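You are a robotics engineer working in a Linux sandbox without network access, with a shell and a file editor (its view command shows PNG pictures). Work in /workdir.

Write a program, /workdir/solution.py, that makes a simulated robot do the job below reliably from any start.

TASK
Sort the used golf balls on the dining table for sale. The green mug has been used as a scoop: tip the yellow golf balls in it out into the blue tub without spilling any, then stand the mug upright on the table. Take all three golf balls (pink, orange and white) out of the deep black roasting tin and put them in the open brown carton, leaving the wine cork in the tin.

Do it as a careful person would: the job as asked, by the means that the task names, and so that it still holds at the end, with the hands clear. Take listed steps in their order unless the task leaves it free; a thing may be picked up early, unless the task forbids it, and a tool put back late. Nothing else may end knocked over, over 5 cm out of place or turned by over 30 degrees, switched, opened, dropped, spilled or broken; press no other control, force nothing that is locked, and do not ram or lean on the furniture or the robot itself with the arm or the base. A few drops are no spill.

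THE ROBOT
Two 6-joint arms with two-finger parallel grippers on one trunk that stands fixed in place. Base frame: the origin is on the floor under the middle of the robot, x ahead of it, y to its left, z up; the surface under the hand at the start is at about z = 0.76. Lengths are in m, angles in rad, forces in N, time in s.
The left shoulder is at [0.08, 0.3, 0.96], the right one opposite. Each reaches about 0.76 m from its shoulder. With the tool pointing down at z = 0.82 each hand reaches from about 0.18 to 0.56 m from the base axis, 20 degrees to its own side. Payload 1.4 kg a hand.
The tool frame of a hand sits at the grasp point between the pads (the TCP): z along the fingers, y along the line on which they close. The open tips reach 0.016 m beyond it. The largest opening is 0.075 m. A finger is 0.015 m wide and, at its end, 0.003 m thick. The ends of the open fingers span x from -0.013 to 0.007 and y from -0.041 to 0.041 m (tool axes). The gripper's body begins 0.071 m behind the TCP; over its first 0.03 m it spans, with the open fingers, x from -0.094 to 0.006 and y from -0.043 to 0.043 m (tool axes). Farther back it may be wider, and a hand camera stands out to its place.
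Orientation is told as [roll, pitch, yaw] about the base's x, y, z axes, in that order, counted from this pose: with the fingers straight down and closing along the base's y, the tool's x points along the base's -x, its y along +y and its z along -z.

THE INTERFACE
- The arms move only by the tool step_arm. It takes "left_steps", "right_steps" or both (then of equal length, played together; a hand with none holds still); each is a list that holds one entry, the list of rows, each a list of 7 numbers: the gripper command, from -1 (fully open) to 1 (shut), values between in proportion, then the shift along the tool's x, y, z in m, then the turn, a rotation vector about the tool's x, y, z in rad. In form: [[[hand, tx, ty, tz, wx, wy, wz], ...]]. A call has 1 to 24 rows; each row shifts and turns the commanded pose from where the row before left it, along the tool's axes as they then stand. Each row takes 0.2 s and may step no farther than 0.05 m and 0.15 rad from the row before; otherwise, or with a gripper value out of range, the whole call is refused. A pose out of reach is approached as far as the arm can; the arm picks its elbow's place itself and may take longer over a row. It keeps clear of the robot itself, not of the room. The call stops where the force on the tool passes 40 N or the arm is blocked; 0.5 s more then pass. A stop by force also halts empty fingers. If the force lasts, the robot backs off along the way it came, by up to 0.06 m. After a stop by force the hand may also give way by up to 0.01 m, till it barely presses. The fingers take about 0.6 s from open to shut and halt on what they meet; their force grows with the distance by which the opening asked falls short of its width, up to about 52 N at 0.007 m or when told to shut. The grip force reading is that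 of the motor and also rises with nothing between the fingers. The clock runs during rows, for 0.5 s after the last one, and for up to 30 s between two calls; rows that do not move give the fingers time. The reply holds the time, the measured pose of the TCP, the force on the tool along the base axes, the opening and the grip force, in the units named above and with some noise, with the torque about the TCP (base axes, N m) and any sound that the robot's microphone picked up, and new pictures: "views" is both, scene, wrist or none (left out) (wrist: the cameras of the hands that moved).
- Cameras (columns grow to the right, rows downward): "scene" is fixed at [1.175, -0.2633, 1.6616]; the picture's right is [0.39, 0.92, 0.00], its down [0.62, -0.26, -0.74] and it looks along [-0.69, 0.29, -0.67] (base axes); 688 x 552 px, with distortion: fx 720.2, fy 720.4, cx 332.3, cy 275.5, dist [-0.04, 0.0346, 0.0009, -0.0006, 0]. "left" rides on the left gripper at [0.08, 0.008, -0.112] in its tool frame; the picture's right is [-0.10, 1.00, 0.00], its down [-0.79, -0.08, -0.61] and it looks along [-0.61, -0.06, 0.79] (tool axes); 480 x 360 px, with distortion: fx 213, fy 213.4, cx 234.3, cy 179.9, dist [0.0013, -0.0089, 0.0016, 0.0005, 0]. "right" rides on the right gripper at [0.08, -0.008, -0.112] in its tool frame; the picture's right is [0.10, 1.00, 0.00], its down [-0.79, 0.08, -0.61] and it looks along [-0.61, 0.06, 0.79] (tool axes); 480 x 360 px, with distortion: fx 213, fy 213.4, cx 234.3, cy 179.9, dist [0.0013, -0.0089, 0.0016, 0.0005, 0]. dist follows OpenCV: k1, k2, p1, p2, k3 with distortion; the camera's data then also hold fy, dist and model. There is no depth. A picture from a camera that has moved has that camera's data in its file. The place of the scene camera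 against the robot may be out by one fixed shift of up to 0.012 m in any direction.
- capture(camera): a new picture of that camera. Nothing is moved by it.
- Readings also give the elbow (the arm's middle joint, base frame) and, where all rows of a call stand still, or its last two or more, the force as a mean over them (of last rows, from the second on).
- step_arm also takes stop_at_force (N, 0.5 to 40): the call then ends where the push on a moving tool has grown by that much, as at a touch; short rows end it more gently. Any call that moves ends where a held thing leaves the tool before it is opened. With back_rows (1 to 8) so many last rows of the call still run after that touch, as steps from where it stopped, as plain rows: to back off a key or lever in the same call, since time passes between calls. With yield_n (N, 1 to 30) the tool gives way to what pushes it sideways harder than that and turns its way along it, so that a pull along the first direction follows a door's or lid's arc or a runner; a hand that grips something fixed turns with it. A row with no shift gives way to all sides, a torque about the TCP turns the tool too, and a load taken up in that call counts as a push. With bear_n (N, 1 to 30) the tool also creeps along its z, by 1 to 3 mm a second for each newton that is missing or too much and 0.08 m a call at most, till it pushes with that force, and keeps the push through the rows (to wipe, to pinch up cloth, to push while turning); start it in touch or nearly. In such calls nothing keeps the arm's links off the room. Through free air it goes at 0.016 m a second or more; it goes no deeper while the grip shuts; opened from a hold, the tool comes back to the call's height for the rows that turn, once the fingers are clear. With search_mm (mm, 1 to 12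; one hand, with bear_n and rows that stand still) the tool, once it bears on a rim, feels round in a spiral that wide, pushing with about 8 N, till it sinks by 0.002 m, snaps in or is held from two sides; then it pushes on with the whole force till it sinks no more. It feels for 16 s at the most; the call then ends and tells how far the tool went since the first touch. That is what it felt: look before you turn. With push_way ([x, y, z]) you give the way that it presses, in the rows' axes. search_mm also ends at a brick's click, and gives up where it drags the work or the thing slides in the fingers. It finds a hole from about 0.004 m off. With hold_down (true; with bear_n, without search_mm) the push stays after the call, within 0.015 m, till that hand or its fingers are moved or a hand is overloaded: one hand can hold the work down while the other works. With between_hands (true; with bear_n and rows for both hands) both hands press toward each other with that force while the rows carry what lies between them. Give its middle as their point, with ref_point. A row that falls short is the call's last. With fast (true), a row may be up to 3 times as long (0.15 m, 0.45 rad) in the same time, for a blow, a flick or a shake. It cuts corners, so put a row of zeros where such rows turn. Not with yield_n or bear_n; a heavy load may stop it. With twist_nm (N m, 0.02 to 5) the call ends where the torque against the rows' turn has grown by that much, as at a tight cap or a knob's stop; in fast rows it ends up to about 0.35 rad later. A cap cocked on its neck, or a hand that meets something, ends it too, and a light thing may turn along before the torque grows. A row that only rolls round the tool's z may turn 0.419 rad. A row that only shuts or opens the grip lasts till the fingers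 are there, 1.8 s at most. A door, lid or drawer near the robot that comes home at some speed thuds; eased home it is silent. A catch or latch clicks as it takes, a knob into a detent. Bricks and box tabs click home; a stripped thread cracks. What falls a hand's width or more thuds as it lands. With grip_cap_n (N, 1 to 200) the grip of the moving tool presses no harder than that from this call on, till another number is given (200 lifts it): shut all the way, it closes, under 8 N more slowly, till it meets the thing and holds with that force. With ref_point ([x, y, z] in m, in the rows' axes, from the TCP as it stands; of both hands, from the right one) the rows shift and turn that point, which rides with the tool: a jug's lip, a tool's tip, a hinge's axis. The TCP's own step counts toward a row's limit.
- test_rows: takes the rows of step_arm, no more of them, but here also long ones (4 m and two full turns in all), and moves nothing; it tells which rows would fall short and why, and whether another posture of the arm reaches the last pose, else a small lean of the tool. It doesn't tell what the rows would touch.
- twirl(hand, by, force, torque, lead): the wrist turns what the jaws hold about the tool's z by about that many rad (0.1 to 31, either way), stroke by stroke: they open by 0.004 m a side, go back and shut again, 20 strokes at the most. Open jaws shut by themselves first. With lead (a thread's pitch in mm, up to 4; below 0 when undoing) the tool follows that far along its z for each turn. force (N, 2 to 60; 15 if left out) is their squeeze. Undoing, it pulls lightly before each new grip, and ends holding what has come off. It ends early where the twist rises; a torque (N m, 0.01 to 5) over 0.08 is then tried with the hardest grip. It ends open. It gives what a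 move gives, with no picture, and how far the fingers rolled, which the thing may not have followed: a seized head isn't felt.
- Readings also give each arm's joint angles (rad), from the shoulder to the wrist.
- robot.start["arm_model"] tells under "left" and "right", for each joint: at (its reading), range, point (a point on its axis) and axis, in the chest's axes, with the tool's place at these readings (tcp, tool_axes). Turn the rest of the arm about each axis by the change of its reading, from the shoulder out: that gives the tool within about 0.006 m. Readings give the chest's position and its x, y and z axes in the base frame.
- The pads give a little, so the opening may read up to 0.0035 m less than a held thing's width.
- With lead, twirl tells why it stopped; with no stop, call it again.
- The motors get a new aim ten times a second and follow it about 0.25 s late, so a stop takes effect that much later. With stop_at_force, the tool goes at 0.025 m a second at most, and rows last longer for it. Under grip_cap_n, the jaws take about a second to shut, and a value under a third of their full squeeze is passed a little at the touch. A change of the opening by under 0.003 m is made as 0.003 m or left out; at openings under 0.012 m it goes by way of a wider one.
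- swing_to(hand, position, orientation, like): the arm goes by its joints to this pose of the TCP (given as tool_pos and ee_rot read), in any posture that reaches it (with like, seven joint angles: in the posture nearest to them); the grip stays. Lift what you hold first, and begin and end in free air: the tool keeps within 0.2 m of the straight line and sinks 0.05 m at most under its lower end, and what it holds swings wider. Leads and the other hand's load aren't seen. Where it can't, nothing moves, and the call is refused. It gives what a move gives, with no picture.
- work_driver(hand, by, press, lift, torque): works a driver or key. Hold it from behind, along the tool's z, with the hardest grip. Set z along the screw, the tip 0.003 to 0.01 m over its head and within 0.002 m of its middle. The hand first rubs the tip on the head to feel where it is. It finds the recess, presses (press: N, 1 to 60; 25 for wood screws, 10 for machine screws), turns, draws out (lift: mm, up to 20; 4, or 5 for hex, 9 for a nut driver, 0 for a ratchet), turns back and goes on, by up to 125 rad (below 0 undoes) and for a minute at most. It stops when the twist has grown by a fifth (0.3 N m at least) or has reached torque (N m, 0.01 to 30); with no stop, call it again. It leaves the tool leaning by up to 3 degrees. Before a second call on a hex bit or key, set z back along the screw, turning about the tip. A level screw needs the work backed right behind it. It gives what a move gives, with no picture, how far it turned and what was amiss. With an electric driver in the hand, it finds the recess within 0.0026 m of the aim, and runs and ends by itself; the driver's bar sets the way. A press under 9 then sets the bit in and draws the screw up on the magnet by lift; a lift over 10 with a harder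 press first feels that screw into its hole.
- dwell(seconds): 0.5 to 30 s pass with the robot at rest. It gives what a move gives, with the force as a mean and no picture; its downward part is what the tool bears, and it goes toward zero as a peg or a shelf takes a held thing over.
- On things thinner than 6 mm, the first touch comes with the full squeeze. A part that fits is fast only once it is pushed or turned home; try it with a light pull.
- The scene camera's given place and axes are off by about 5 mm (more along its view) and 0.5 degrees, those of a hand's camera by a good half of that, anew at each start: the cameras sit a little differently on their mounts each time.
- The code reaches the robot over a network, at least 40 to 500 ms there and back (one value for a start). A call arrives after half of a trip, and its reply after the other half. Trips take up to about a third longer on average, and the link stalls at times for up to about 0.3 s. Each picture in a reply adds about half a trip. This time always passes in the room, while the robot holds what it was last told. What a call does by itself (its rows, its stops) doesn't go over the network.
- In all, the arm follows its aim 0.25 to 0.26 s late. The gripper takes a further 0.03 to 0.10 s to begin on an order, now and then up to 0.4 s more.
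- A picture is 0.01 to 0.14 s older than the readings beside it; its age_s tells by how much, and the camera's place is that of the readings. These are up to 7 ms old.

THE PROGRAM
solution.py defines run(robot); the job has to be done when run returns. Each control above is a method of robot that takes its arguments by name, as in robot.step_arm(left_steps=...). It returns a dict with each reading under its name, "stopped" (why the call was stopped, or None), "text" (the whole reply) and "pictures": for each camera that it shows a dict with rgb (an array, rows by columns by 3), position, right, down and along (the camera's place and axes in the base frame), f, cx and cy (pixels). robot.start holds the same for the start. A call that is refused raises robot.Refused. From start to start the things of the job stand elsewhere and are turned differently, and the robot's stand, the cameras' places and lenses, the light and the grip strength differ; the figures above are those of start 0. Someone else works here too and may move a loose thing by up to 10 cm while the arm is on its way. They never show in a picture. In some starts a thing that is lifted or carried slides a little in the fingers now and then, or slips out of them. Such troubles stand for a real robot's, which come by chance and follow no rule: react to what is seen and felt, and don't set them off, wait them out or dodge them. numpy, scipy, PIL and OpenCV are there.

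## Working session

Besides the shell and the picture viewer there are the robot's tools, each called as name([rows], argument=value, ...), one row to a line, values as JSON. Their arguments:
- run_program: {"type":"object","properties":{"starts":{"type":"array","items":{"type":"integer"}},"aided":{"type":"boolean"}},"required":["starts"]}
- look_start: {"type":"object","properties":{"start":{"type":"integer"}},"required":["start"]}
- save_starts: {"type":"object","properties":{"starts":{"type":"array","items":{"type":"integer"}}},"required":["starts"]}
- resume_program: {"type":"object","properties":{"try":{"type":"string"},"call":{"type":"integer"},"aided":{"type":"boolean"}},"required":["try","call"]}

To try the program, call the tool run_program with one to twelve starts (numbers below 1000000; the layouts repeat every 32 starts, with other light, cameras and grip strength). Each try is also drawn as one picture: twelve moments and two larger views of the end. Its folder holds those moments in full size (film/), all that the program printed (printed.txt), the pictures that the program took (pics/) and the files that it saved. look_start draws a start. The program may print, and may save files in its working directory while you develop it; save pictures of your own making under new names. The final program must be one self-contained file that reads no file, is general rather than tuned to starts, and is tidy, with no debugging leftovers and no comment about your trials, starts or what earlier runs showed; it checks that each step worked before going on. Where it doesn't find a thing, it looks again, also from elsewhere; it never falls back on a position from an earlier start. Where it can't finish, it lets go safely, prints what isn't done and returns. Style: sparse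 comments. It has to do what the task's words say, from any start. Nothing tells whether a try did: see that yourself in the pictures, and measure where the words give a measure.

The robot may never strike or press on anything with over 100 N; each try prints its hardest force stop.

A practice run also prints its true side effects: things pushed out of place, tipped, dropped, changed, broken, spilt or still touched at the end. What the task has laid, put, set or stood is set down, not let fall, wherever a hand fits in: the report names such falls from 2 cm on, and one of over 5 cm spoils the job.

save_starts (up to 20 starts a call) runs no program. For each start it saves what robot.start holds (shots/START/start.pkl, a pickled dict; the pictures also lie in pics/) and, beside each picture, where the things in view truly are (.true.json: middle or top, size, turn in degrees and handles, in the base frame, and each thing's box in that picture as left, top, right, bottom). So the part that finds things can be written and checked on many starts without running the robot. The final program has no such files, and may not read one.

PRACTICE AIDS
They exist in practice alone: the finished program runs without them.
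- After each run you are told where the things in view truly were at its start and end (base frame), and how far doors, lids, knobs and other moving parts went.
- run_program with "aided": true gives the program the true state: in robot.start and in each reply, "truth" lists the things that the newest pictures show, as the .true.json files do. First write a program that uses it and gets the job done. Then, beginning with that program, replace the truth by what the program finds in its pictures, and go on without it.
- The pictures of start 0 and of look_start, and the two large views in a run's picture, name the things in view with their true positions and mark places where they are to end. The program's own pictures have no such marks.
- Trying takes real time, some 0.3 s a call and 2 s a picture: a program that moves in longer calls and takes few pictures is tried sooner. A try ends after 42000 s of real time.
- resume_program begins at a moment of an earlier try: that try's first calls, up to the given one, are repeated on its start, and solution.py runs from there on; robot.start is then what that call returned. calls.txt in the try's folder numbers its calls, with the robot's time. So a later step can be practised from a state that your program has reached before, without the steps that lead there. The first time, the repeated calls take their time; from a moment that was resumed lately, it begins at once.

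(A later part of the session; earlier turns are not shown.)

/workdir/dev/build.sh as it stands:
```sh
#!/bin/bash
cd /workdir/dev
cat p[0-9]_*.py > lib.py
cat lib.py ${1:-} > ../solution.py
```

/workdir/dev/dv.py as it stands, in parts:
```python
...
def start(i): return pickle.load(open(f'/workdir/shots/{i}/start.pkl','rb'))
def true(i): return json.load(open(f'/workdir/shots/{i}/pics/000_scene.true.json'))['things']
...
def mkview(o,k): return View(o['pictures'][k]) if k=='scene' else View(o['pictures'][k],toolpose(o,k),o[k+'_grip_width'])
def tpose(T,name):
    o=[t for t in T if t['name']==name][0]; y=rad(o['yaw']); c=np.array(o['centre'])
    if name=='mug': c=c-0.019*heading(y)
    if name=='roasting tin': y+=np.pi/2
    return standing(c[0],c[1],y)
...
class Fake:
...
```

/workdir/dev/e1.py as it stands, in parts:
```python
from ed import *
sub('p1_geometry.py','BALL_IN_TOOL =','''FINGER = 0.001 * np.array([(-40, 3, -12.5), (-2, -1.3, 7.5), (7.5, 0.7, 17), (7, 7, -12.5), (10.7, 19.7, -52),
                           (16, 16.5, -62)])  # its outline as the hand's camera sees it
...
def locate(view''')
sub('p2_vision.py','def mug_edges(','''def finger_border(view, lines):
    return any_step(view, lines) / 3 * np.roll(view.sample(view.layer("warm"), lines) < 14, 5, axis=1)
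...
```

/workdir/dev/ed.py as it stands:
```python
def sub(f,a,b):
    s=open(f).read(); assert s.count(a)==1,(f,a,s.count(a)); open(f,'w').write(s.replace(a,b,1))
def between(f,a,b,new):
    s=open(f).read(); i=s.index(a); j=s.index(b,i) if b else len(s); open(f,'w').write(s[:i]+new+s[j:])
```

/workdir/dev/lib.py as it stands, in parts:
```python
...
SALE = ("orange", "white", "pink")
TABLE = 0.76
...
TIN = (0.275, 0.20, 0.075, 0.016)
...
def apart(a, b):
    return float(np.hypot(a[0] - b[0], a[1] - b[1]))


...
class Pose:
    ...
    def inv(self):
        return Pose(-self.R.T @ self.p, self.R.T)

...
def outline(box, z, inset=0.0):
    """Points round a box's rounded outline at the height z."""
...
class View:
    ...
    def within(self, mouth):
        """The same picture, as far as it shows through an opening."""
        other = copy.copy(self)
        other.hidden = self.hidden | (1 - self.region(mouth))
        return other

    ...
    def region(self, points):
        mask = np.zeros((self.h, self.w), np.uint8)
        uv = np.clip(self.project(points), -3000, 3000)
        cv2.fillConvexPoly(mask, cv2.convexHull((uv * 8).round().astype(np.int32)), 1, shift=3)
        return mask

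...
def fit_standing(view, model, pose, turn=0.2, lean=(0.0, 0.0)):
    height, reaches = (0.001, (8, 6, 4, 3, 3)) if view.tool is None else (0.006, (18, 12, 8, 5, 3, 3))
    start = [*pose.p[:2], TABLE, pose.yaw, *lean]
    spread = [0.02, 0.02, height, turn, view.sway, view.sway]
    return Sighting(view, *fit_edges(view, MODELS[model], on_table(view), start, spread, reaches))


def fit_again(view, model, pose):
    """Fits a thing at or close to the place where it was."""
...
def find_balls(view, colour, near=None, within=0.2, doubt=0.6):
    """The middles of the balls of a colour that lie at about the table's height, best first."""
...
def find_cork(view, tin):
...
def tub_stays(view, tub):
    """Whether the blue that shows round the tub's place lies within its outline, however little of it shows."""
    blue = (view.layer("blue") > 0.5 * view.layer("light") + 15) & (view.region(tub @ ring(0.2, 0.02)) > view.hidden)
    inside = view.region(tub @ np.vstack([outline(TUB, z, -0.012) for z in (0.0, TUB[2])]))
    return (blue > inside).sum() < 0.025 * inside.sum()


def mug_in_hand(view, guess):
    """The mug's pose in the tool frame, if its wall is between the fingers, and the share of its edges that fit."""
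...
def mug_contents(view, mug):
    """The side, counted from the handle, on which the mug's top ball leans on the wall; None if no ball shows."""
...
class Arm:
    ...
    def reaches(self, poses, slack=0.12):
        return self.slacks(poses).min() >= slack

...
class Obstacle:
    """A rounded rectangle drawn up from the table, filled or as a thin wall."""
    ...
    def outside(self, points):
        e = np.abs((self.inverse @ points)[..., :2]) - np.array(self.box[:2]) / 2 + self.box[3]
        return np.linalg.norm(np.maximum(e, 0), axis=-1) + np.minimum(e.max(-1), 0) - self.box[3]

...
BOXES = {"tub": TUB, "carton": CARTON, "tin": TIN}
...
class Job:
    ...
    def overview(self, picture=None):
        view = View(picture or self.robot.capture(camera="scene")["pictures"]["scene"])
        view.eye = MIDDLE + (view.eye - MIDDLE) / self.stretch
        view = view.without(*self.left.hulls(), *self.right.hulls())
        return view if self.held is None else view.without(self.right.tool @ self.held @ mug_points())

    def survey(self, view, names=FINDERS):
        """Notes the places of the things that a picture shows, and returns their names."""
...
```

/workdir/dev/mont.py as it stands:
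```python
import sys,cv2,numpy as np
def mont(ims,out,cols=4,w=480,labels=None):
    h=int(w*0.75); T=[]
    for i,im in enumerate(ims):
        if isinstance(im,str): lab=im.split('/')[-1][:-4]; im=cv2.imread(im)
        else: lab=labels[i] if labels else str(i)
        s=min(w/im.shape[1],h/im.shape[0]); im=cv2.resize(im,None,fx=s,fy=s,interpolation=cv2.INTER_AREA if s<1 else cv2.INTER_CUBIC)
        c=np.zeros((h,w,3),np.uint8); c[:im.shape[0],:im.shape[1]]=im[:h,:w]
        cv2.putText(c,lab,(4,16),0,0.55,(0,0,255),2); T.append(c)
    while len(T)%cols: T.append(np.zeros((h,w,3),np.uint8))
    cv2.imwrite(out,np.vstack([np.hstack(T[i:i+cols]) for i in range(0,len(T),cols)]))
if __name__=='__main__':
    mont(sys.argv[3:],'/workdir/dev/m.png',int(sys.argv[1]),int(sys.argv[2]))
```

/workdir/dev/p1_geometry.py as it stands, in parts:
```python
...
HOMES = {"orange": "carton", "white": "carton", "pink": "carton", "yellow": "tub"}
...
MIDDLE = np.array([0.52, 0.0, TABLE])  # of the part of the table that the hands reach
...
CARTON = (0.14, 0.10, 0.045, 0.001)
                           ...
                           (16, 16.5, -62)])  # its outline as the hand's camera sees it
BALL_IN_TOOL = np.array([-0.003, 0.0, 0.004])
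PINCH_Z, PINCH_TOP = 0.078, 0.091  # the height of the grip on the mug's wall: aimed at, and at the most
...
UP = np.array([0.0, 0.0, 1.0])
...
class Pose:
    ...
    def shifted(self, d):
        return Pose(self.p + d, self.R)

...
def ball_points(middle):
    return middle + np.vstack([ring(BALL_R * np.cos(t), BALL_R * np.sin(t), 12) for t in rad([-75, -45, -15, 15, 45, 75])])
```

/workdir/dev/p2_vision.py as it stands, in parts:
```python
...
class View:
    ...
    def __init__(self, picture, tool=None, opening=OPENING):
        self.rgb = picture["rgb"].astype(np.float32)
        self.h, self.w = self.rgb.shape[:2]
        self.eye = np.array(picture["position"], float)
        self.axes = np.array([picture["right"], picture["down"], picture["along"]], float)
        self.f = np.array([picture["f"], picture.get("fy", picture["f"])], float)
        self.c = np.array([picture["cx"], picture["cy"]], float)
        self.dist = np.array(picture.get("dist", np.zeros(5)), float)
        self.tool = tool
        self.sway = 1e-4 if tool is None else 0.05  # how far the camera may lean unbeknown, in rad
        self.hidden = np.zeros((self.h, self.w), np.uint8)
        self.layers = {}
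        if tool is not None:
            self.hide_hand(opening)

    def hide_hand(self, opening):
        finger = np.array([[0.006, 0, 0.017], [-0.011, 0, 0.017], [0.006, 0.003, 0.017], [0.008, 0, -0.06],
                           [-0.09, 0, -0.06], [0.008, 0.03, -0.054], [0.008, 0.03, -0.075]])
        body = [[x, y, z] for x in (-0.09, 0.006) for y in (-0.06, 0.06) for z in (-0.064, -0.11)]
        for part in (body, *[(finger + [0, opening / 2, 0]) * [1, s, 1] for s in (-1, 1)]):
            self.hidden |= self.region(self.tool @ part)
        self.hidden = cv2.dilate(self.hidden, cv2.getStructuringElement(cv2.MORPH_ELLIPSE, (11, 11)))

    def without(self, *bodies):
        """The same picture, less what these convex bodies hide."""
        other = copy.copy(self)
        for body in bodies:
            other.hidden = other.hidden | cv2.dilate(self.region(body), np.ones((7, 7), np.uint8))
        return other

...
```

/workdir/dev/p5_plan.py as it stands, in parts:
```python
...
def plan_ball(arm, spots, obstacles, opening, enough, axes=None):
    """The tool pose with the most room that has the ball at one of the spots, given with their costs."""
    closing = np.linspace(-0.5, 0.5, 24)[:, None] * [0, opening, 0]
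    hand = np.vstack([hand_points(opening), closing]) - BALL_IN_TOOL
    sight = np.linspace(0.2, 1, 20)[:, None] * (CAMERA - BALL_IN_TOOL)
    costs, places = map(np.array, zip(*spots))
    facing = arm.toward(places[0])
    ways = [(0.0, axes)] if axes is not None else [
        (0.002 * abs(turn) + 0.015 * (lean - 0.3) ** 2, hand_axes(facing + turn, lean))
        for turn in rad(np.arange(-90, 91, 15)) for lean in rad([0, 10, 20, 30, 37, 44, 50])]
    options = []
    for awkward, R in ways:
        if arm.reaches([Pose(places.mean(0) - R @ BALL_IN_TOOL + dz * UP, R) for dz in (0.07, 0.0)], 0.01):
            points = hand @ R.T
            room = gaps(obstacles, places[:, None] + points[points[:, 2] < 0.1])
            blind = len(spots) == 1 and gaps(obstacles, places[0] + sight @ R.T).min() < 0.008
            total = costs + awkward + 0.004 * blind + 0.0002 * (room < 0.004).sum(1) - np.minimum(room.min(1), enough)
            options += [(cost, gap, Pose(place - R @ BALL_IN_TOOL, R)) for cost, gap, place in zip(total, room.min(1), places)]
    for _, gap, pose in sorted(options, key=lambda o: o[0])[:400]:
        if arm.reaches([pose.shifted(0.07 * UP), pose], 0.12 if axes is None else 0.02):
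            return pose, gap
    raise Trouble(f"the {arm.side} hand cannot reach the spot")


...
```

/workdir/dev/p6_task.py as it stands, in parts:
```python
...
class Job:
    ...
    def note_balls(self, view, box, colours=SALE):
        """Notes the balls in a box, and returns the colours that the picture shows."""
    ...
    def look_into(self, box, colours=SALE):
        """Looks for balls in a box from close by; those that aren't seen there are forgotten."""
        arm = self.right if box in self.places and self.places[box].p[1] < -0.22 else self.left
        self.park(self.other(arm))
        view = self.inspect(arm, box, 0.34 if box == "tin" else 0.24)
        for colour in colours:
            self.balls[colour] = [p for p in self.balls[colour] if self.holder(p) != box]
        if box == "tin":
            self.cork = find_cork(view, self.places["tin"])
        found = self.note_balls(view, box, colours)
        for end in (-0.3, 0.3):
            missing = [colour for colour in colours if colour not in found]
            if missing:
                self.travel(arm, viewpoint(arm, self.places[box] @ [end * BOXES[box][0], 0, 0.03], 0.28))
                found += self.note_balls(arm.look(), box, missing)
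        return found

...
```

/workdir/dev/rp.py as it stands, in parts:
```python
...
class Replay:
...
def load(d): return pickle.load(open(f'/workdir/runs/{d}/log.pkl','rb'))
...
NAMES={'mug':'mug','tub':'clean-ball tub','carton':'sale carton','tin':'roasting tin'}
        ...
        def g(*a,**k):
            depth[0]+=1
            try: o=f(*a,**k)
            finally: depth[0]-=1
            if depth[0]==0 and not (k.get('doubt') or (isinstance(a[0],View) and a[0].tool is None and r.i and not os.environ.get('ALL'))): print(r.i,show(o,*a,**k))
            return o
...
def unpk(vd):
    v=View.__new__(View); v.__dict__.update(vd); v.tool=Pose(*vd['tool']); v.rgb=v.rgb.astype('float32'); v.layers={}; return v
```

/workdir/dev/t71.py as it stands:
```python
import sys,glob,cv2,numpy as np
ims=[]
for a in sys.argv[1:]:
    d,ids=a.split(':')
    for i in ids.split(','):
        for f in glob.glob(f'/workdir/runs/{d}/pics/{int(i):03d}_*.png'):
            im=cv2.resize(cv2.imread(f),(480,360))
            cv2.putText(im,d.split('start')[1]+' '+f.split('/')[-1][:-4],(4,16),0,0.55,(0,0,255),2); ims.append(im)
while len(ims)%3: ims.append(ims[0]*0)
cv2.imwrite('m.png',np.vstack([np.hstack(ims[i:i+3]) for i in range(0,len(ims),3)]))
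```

View /workdir/dev/m.png

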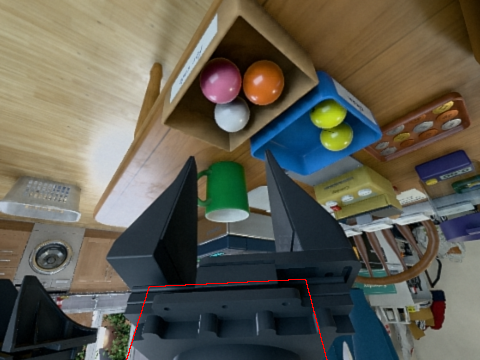

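```bash
cd /workdir/dev && cat > t75.py <<'E'
from rp import *
import glob,collections,multiprocessing as mp
cv2.setNumThreads(1)
def wb(v,ref):
    m=v.region(v.tool@[[0.0,y,z] for y in (-.03,.03) for z in (-.072,-.10)])>0
    gain=np.array(ref)/v.rgb[m].mean(0); v.rgb=v.rgb*np.float32(gain/gain[1]); v.layers={}
def one(a):
    f,cast,ref=a; out=[]
    for e in pickle.load(open(f,'rb'))[:42]:
        v=unpk(e['v']); v.rgb=np.clip(v.rgb*np.float32(cast),0,255)
        if ref: wb(v,ref)
        P={k:Pose(*p) for k,p in e['places'].items()}; n=e['name']; tag=(e['run'],e['i'])
        if e['why'] in('inspect','put') and n in P:
            s=fit_again(v,n,P[n]); out.append((n,s.met,tag)); P[n]=s.pose
            if n=='mug': out.append(('contents',float((mug_contents(v,s.pose) is None)==e['tipped']),tag))
            elif e['why']=='inspect':
                w=v.within(s.pose@outline(BOXES[n],BOXES[n][2],0.002)); O=Obstacle(BOXES[n],s.pose)
                for c in (['yellow'] if n=='tub' else SALE):
                    want=2*e['tipped'] if n=='tub' else sum(O.outside(p)<0 for p in e['balls'][c])
                    got=sum(O.outside(p)<0 for p in find_balls(w,c,s.pose.p))
                    out.append((c if want else 'ghost',float(got==want),tag))
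                if n=='tin':
                    c=find_cork(v,s.pose); out.append(('cork',0.0 if c is None else float(np.linalg.norm(np.abs((s.pose.inv()@c)[:2])-[.113,.065])<.025)*2-1,tag))
        elif e['why']=='check_mug': out.append(('inhand',mug_in_hand(v,Pose(*e['held']))[1],tag))
    return out
if __name__=='__main__':
  fs=[f for f in sorted(glob.glob('vw/*.pkl')) if '021_' not in f and '1025' not in f]
  with mp.Pool(2) as pool:
    for cast in eval(sys.argv[1]):
        for ref in eval(sys.argv[2]):
            D=collections.defaultdict(list); bad=[]
            for o in pool.map(one,[(f,cast,ref) for f in fs],1):
                for k,x,t in o:
                    D[k].append(x)
                    if x<.6: bad.append((k,round(float(x),2),t[0][9:],t[1]))
            print(cast,ref,' '.join(f'{k} {np.mean(x):.2f}/{sum(np.array(x)<.6)}' for k,x in sorted(D.items())),flush=True)
            if len(sys.argv)>3: print(bad[:30])
E
time OMP_NUM_THREADS=1 python t75.py "[(1,1,1),(.88,1,1.08),(1.12,1,.9)]" "[None,(.76,1,1.22),(.81,1,1.22)]"
```

```text
(1, 1, 1) None carton 0.78/21 contents 1.00/0 cork 0.57/19 ghost 1.00/0 inhand 0.86/0 mug 0.93/0 orange 0.98/1 pink 1.00/0 tin 0.95/0 tub 0.99/0 white 1.00/0 yellow 0.96/1
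(1, 1, 1) (0.76, 1, 1.22) carton 0.83/0 contents 1.00/0 cork 0.88/5 ghost 1.00/0 inhand 0.86/0 mug 0.92/0 orange 0.98/1 pink 1.00/0 tin 0.95/0 tub 0.99/0 white 0.99/1 yellow 1.00/0
(1, 1, 1) (0.81, 1, 1.22) carton 0.83/0 contents 1.00/0 cork 1.00/0 ghost 0.99/1 inhand 0.87/0 mug 0.93/0 orange 0.98/1 pink 1.00/0 tin 0.95/0 tub 0.99/0 white 0.99/1 yellow 1.00/0
(0.88, 1, 1.08) None carton 0.62/74 contents 1.00/0 cork -0.24/75 ghost 0.94/7 inhand 0.82/0 mug 0.90/0 orange 0.96/2 pink 0.89/11 tin 0.94/0 tub 0.99/0 white 0.67/25 yellow 0.50/12
(0.88, 1, 1.08) (0.76, 1, 1.22) carton 0.83/0 contents 1.00/0 cork 0.88/5 ghost 1.00/0 inhand 0.86/0 mug 0.92/0 orange 0.98/1 pink 1.00/0 tin 0.95/0 tub 0.99/0 white 0.99/1 yellow 0.96/1
(0.88, 1, 1.08) (0.81, 1, 1.22) carton 0.83/0 contents 1.00/0 cork 1.00/0 ghost 1.00/0 inhand 0.87/0 mug 0.93/0 orange 0.98/1 pink 1.00/0 tin 0.95/0 tub 0.99/0 white 0.99/1 yellow 1.00/0
(1.12, 1, 0.9) None carton 0.83/0 contents 1.00/0 cork 1.00/0 ghost 1.00/0 inhand 0.88/0 mug 0.94/0 orange 1.00/0 pink 1.00/0 tin 0.96/0 tub 0.99/0 white 0.99/1 yellow 1.00/0
(1.12, 1, 0.9) (0.76, 1, 1.22) carton 0.83/0 contents 1.00/0 cork 0.89/4 ghost 0.99/1 inhand 0.86/0 mug 0.92/0 orange 0.98/1 pink 1.00/0 tin 0.95/0 tub 0.99/0 white 0.99/1 yellow 1.00/0
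(1.12, 1, 0.9) (0.81, 1, 1.22) carton 0.83/0 contents 1.00/0 cork 1.00/0 ghost 1.00/0 inhand 0.87/0 mug 0.93/0 orange 0.98/1 pink 1.00/0 tin 0.95/0 tub 0.99/0 white 0.99/1 yellow 1.00/0
real	3m37.171s
user	6m55.315s
sys	0m2.826s
```

```bash
cd /workdir/dev && time OMP_NUM_THREADS=1 python t75.py "[(1,1,1)]" "[(.81,1,1.3),(.88,1,1.28),(.85,1,1.2),(.93,1,1.2),(.78,1,1.12),(.85,1,1.12),(.92,1,1.12),(.85,1,1.03),(.98,1,1.03)]" v | cut -c1-330
```

```text
(1, 1, 1) (0.81, 1, 1.3) carton 0.82/0 contents 1.00/0 cork 1.00/0 ghost 1.00/0 inhand 0.85/0 mug 0.92/0 orange 0.98/1 pink 1.00/0 tin 0.94/0 tub 0.99/0 white 0.99/1 yellow 1.00/0
[('white', 0.0, '1026', 131), ('orange', 0.0, '4111', 128)]
(1, 1, 1) (0.88, 1, 1.28) carton 0.83/0 contents 1.00/0 cork 1.00/0 ghost 1.00/0 inhand 0.86/0 mug 0.92/0 orange 1.00/0 pink 1.00/0 tin 0.95/0 tub 0.98/0 white 0.99/1 yellow 1.00/0
[('white', 0.0, '1026', 131)]
(1, 1, 1) (0.85, 1, 1.2) carton 0.83/0 contents 1.00/0 cork 1.00/0 ghost 1.00/0 inhand 0.87/0 mug 0.93/0 orange 0.98/1 pink 1.00/0 tin 0.95/0 tub 0.98/0 white 0.99/1 yellow 1.00/0
[('white', 0.0, '1026', 131), ('orange', 0.0, '4111', 128)]
(1, 1, 1) (0.93, 1, 1.2) carton 0.82/0 contents 1.00/0 cork 1.00/0 ghost 1.00/0 inhand 0.86/0 mug 0.93/0 orange 0.96/2 pink 0.99/1 tin 0.95/0 tub 0.98/0 white 0.97/2 yellow 1.00/0
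[('white', 0.0, '1026', 131), ('orange', 0.0, '2054', 112), ('white', 0.0, '2054', 112), ('pink', 0.0, '2054', 112), ('orange', 0.0, '4111', 128)]
(1, 1, 1) (0.78, 1, 1.12) carton 0.83/0 contents 1.00/0 cork 1.00/0 ghost 1.00/0 inhand 0.87/0 mug 0.94/0 orange 0.98/1 pink 1.00/0 tin 0.96/0 tub 0.99/0 white 0.99/1 yellow 1.00/0
[('white', 0.0, '1026', 131), ('orange', 0.0, '4111', 128)]
(1, 1, 1) (0.85, 1, 1.12) carton 0.83/0 contents 1.00/0 cork 1.00/0 ghost 1.00/0 inhand 0.88/0 mug 0.94/0 orange 0.98/1 pink 1.00/0 tin 0.96/0 tub 0.98/0 white 0.99/1 yellow 0.96/1
[('white', 0.0, '1026', 131), ('yellow', 0.0, '2073', 54), ('orange', 0.0, '4111', 128)]
(1, 1, 1) (0.92, 1, 1.12) carton 0.82/0 contents 1.00/0 cork 0.81/7 ghost 1.00/0 inhand 0.87/0 mug 0.93/0 orange 0.94/3 pink 0.99/1 tin 0.96/0 tub 0.98/0 white 0.99/1 yellow 1.00/0
[('cork', -1.0, '1028', 73), ('cork', -1.0, '1051', 61), ('cork', -1.0, '1051', 80), ('cork', -1.0, '2054', 58), ('cork', -1.0, '2054', 75), ('orange', 0.0, '2054', 112), ('white', 0.0, '2054', 112), ('pink', 0.0, '2054', 112), ('cork', -1.0, '2061', 56), ('cork', -1.0, '2061', 75), ('orange', 0.0, '2072', 123), ('orange', 0.0, 
(1, 1, 1) (0.85, 1, 1.03) carton 0.82/1 contents 1.00/0 cork 0.81/7 ghost 1.00/0 inhand 0.88/0 mug 0.94/0 orange 1.00/0 pink 1.00/0 tin 0.97/0 tub 0.98/0 white 1.00/0 yellow 0.96/1
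[('cork', -1.0, '1028', 73), ('carton', 0.59, '1050', 85), ('cork', -1.0, '1051', 61), ('cork', -1.0, '1051', 80), ('cork', -1.0, '2054', 58), ('cork', -1.0, '2054', 75), ('cork', -1.0, '2061', 56), ('cork', -1.0, '2061', 75), ('yellow', 0.0, '2073', 54)]
(1, 1, 1) (0.98, 1, 1.03) carton 0.81/0 contents 1.00/0 cork 0.20/30 ghost 1.00/0 inhand 0.85/0 mug 0.92/0 orange 0.96/2 pink 0.90/10 tin 0.97/0 tub 0.98/0 white 0.83/13 yellow 1.00/0
[('cork', -1.0, '1026', 82), ('white', 0.0, '1026', 131), ('cork', -1.0, '1039', 57), ('cork', -1.0, '1039', 77), ('cork', -1.0, '1043', 54), ('cork', -1.0, '1043', 71), ('cork', -1.0, '1046', 60), ('cork', -1.0, '1046', 78), ('white', 0.0, '1047', 130), ('pink', 0.0, '1047', 130), ('cork', -1.0, '1050', 55), ('cork', -1.0, '105
real	3m34.200s
user	6m52.322s
sys	0m3.958s
```

```bash
cd /workdir/dev && cat ../runs/034_start4111/calls.txt | awk '{printf "%s:%s:%s ", $1,$2,substr($4,1,2)}' | cut -c1-900; echo; ls ../runs/034_start4111/pics | grep png | tr '\n' ' ' | sed 's/.png//g;s/_right/r/g;s/_left/l/g;s/_scene/s/g'; echo;  ls ../runs/034_start4115/pics | grep png | tr '\n' ' ' | sed 's/.png//g;s/_right/r/g;s/_left/l/g;s/_scene/s/g'
```

```text
1:0.9:sw 2:1.7:sw 3:6.2:st 4:10.9:st 5:11.0:ca 6:11.3:ca 7:15.9:st 8:16.1:ca 9:16.3:ca 10:20.4:st 11:20.5:ca 12:24.6:st 13:25.6:st 14:25.8:ca 15:27.9:st 16:28.0:ca 17:30.2:st 18:31.0:st 19:32.4:st 20:34.0:st 21:34.1:ca 22:37.4:st 23:38.2:sw 24:39.8:st 25:41.7:st 26:44.4:st 27:44.5:ca 28:48.1:st 29:48.2:ca 30:51.9:st 31:52.9:st 32:54.0:st 33:54.1:ca 34:56.2:st 35:56.4:ca 36:58.3:st 37:59.2:st 38:60.4:st 39:62.0:st 40:62.2:ca 41:65.7:st 42:65.8:ca 43:66.0:ca 44:71.0:st 45:72.1:st 46:72.2:ca 47:72.4:ca 48:75.0:st 49:77.0:st 50:79.1:st 51:81.1:st 52:84.4:st 53:89.8:st 54:91.1:st 55:91.2:ca 56:92.4:ca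 57:95.8:st 58:95.9:ca 59:97.4:st 60:98.8:st 61:100.0:st 62:101.7:st 63:103.7:st 64:107.2:st 65:107.3:ca 66:110.7:st 67:114.2:st 68:114.3:ca 69:114.6:ca 70:119.4:st 71:119.5:ca 72:119.7:ca 73:123.8:st 74:123.9:ca 75:124.2:ca 76:127.8:st 77:128.0:ca 78:131.3:st 79:132.3:st 80:133.3:st 81:133.5:ca 

000l 000r 000s 006r 007s 009r 010s 012r 016r 018r 024r 032r 034r 039r 041r 047r 050s 051r 055r 056s 067s 068r 070r 079r 083l 084s 086l 087s 089l 090s 092l 097l 100l 110l 117l 119l 124l 126l 135l 142l 145l 149l 152l 161l 167l 173l 176l 
000l 000r 000s 006r 007s 009r 010s 012r 015r 017r 023r 026s 027r 031r 032s 043s 044r 046r 055r 059l 060s 063l 064s 066l 067s 069l 072l 074l 081l 087l 089l 092l 094l 100l 106l 109l 112l 114l 121l 127l 133l 135l 
```

```bash
cd /workdir/dev && python t71.py 034_start4111:12,18,24,32,34,47; ls ../runs/034_start4111/film; python tm.py 035_start4111 2>&1 | cut -c1-600 | head -12
```

```text
00_0s.png
01_16s.png
02_37s.png
03_66s.png
04_72s.png
05_90s.png
06_104s.png
07_120s.png
08_140s.png
09_175s.png
10_206s.png
11_240s.png
## 035_start4111 22 rw 8.3 | 26 mug 549 -339 826 -179 1 | 28 mug 551 -265 829 152 3 | 32 mug 584 -241 843 171 59 | 37 rw 7.5 | 41 mug 555 -260 828 142 2 | 41 tub 595 -147 782 -90 0 | 43 rw 6.6 | 44 mug 551 -330 818 175 6 | 52 mug 549 -339 807 176 0 | 73 lw 41.7 | 91 lw 41.5 | 102 carton 461 -152 782 -95 0 | 113 lw 41.7
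```

View /workdir/dev/m.png

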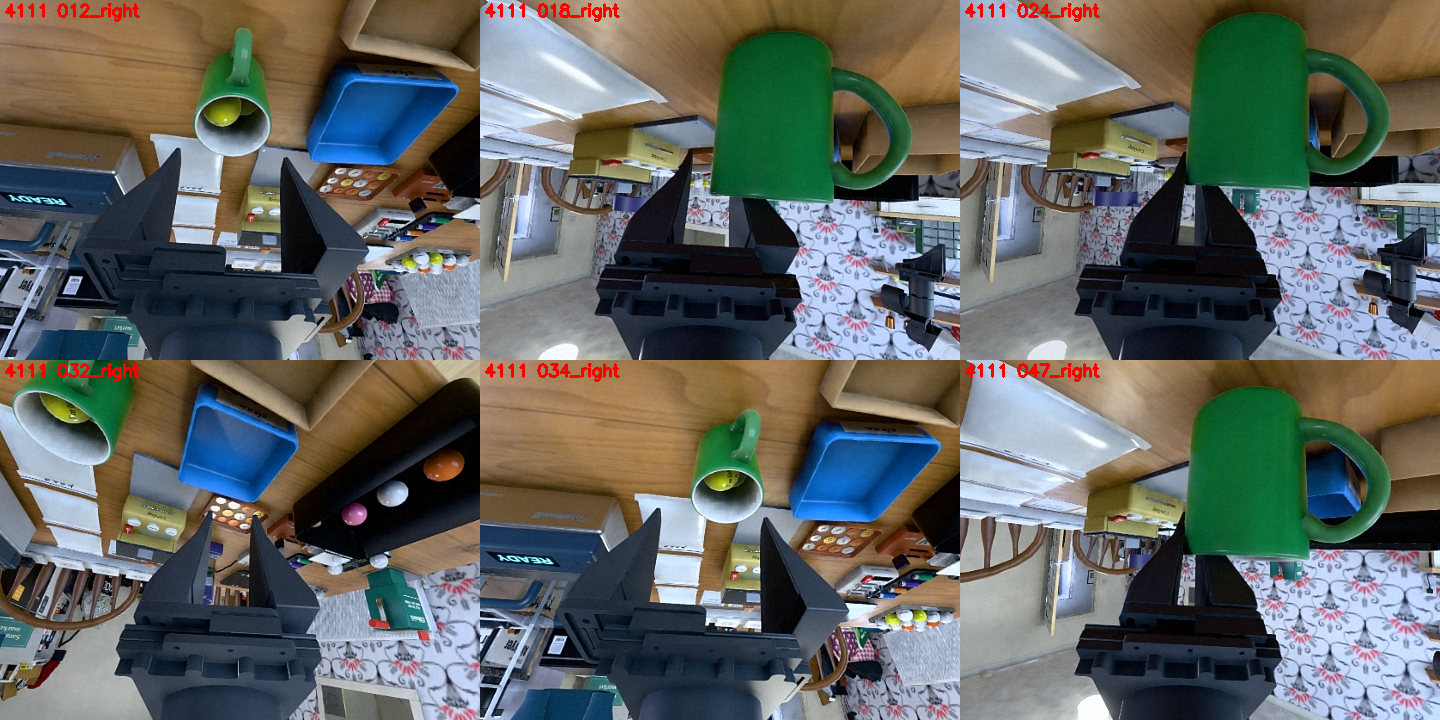

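```bash
cd /workdir/dev && python - <<'E'
from ed import *
sub('p1_geometry.py','BALL_IN_TOOL = ','''PALM = np.array([(0.0, y, z) for y in (-0.03, 0.03) for z in (-0.072, -0.1)])  # a patch of the gripper that its camera sees
PALM_COLOUR = np.array([0.83, 1.0, 1.22])
BALL_IN_TOOL = ''')
sub('p2_vision.py','''            self.hide_hand(opening)

''','''            self.hide_hand(opening)
            self.balance(tool @ PALM, PALM_COLOUR)

    def balance(self, patch, colour):
        """Takes out the camera's colour cast, going by a patch of known colour."""
        gain = colour / (self.rgb[self.region(patch) > 0].mean(0) + 1e-3)
        self.rgb *= np.clip(gain / gain[1], 0.7, 1.6)

''')
sub('p6_task.py','''        if box == "tin":
            self.cork = find_cork(view, self.places["tin"])
        found = self.note_balls(view, box, colours)
''','''        found = self.note_balls(view, box, colours)
        if box == "tin":
            self.cork = find_cork(view.without(*[ball_points(p) for c in HOMES for p in self.balls[c]]), self.places["tin"])
''')
sub('p5_plan.py','''        if arm.reaches([Pose(places.mean(0) - R @ BALL_IN_TOOL + dz * UP, R) for dz in (0.07, 0.0)], 0.01):
''','''        middle = Pose(places.mean(0) - R @ BALL_IN_TOOL, R)
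        if axes is not None or arm.reaches([middle.shifted(0.07 * UP), middle], 0.01):
''')
E
./build.sh; cat > t76.py <<'E'
from dv import *
import os
R=[]
for s in sorted(os.listdir('/workdir/shots')):
    try: st=start(s); T=true(s); C=tpose(T,'sale carton'); N=tpose(T,'roasting tin')
    except Exception: continue
    v=mkview(st,'scene'); L=lambda c:np.log(c/c[1])[[0,2]]
    lr=np.log((v.rgb+1)/(v.rgb[...,1:2]+1))[...,[0,2]]
    tb=v.region(MIDDLE+[[x,y,0] for x in(-.1,.15) for y in(-.45,.45)])>0
    R.append([*L(v.rgb.mean((0,1))),*np.median(lr[tb],0),*np.median(lr[v.region(C@outline(CARTON,CARTON[2]))>0],0)])
R=np.array(R); print(len(R)); print(np.exp(np.percentile(R,[0,5,25,50,75,95,100],axis=0)).T.round(2))
for o in (0,2):
  for k in (0,1):
    d=R[:,4+k]-R[:,o+k]; mad=lambda x:1.48*np.median(abs(x-np.median(x))); print(o,k,round(mad(R[:,4+k]),3),round(mad(d),3))
E
python t76.py
```

```text
112
[[0.95 0.99 1.02 1.04 1.07 1.09 1.13]
 [0.77 0.84 0.86 0.88 0.9  0.93 0.97]
 [1.04 1.14 1.21 1.24 1.27 1.31 1.35]
 [0.58 0.65 0.68 0.72 0.77 0.84 0.93]
 [0.88 1.26 1.3  1.35 1.37 1.42 1.47]
 [0.33 0.39 0.44 0.46 0.51 0.56 1.11]]
0 0 0.037 0.023
0 1 0.093 0.096
2 0 0.037 0.039
2 1 0.093 0.157
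```

```bash
cd /workdir/dev && cat > t77.py <<'E'
from dv import *
import os,collections,multiprocessing as mp
from rp import NAMES
cv2.setNumThreads(1)
def one(a):
    s,cast,ref=a; st=start(s); T=true(s); j=Job(Fake(st)); p=dict(st['pictures']['scene'])
    rgb=np.clip(p['rgb']*np.float32(cast),0,255)
    if ref: g=np.array(ref)/rgb.mean((0,1)); rgb=rgb*(g/g[1])
    p['rgb']=rgb; v=j.overview(p); j.survey(v); out=[]
    for n in NAMES:
        try: t=tpose(T,NAMES[n])
        except Exception: continue
        out.append((n,0 if n not in j.places else 1 if apart(t.p,j.places[n].p)<.04 else -1))
    if 'tin' in j.places: f=j.note_balls(v,'tin'); out+=[(c,int(c in f)) for c in SALE]
    if 'tub' in j.places: out.append(('stays',int(tub_stays(v,j.places['tub']))))
    return out
if __name__=='__main__':
  S=sorted(os.listdir('/workdir/shots'),key=int)[::int(sys.argv[2])]
  with mp.Pool(2) as pool:
    for cast,ref in eval(sys.argv[1]):
        D=collections.defaultdict(list)
        for o in pool.map(one,[(s,cast,ref) for s in S],1):
            for k,x in o: D[k].append(x)
        print(len(S),cast,ref,' '.join(f'{k} miss {x.count(0)}'+(f' WRONG {x.count(-1)}' if -1 in x else '') for k,x in D.items()),flush=True)
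E
time OMP_NUM_THREADS=1 timeout 570 python t77.py "[((1,1,1),None),((.9,1,1.08),None),((1.1,1,.92),None),((.93,1,.93),None),((1.07,1,1.07),None)]" 2
```

```text
56 (1, 1, 1) None mug miss 0 tub miss 0 WRONG 1 carton miss 3 tin miss 0 WRONG 1 orange miss 0 white miss 0 pink miss 0 stays miss 0
56 (0.9, 1, 1.08) None mug miss 1 tub miss 0 WRONG 1 carton miss 3 tin miss 0 WRONG 1 orange miss 0 white miss 0 pink miss 0 stays miss 0
56 (1.1, 1, 0.92) None mug miss 0 tub miss 0 WRONG 1 carton miss 2 WRONG 1 tin miss 0 WRONG 1 orange miss 0 white miss 0 pink miss 0 stays miss 0
56 (0.93, 1, 0.93) None mug miss 1 tub miss 0 WRONG 1 carton miss 3 tin miss 0 WRONG 1 orange miss 0 white miss 0 pink miss 0 stays miss 0
56 (1.07, 1, 1.07) None mug miss 0 tub miss 0 carton miss 2 WRONG 1 tin miss 0 WRONG 1 orange miss 0 white miss 0 pink miss 0 stays miss 0
real	3m23.038s
user	6m23.139s
sys	0m2.327s
```

```bash
cd /workdir/dev && cat > t78.py <<'E'
from dv import *
import os,multiprocessing as mp
from rp import NAMES
cv2.setNumThreads(1)
def one(s):
    st=start(s); T=true(s); j=Job(Fake(st)); j.survey(j.overview(st['pictures']['scene'])); o={}
    for n in j.places:
        try: o[n]=((j.places[n].p-tpose(T,NAMES[n]).p)[:2]*1e3).round()
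        except Exception: pass
    return s,o
with mp.Pool(2) as pool:
    for s,o in pool.map(one,sorted(os.listdir('/workdir/shots'),key=int)[::2],1):
        if max(np.hypot(*e) for e in o.values())>33: print(s,o)
E
OMP_NUM_THREADS=1 python t78.py
cat > t79.py <<'E'
from rp import *
import glob,collections,multiprocessing as mp
cv2.setNumThreads(1)
def one(a):
    f,on=a; out=[]
    for e in pickle.load(open(f,'rb'))[:42]:
        v=unpk(e['v'])
        if on: v.balance(v.tool@PALM,PALM_COLOUR)
        P={k:Pose(*p) for k,p in e['places'].items()}; tag=(e['run'],e['i']); c=e['colour']
        if e['why']=='sight_ball' and e['balls'][c] and 'tin' in P:
            out.append(('sight '+c,float(bool(find_balls(v.within(P['tin']@outline(TIN,TIN[2],.002)),c,e['balls'][c][0],.04))),tag))
        if e['why']=='put' and 'carton' in P:
            for k in SALE:
                if any(Obstacle(CARTON,P['carton']).outside(p)<0 for p in e['balls'][k]):
                    out.append(('put '+k,float(bool(find_balls(v.within(P['carton']@outline(CARTON,CARTON[2],.002)),k,P['carton'].p))),tag))
        if e['why']=='take_mug':
            out.append(('hover',fit_standing(v,'mug',P['mug'],.01).met,tag) if v.tool.p[2]>TABLE+.11 else ('pinch',mug_in_hand(v,v.tool.inv()@P['mug'])[1],tag))
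        if e['why']=='calibrate':
            for k in HOMES: out.append(('strangers',float(not [p for p in find_balls(v,k,MIDDLE,.42,.35) if p[0]<.64 and all(Obstacle(BOXES[n],P[n]).outside(p)>.02 for n in BOXES if n in P) and apart(p,P['mug'].p)>.08]),tag))
    return out
fs=[f for f in sorted(glob.glob('vw/*.pkl')) if '021_' not in f and '1025' not in f]
with mp.Pool(2) as pool:
    for on in (0,1):
        D=collections.defaultdict(list)
        for o in pool.map(one,[(f,on) for f in fs],1):
            for k,x,t in o: D[k].append(x)
        print(on,'; '.join(f'{k} {np.mean(x):.2f} {sum(np.array(x)<.6)}/{len(x)}' for k,x in sorted(D.items())),flush=True)
E
OMP_NUM_THREADS=1 timeout 500 python t79.py
```

```text
30006 {'mug': array([-26.,  18.]), 'tub': array([-29.,  29.]), 'carton': array([-29.,  21.]), 'tin': array([-34.,  40.])}
0 hover 0.88 0/37; pinch 0.87 0/24; put orange 0.94 7/115; put pink 1.00 0/23; put white 0.88 8/69; sight orange 1.00 0/25; sight pink 1.00 0/25; sight white 1.00 0/28; strangers 0.99 3/388
1 hover 0.89 0/37; pinch 0.88 0/24; put orange 0.95 6/115; put pink 1.00 0/23; put white 0.91 6/69; sight orange 1.00 0/25; sight pink 1.00 0/25; sight white 1.00 0/28; strangers 0.99 3/388
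```

```bash
cd /workdir/dev && ./build.sh && cp ../solution.py final_v2.py && diff final_v1.py final_v2.py | grep -c '^[<>]'; tail -3 ../solution.py
```

```text
15
        except (Trouble, Lost, robot.Refused) as trouble:
            undone.append(f"{name} ({trouble})")
    print("Not done: " + "; ".join(undone) if undone else "Done.")
```

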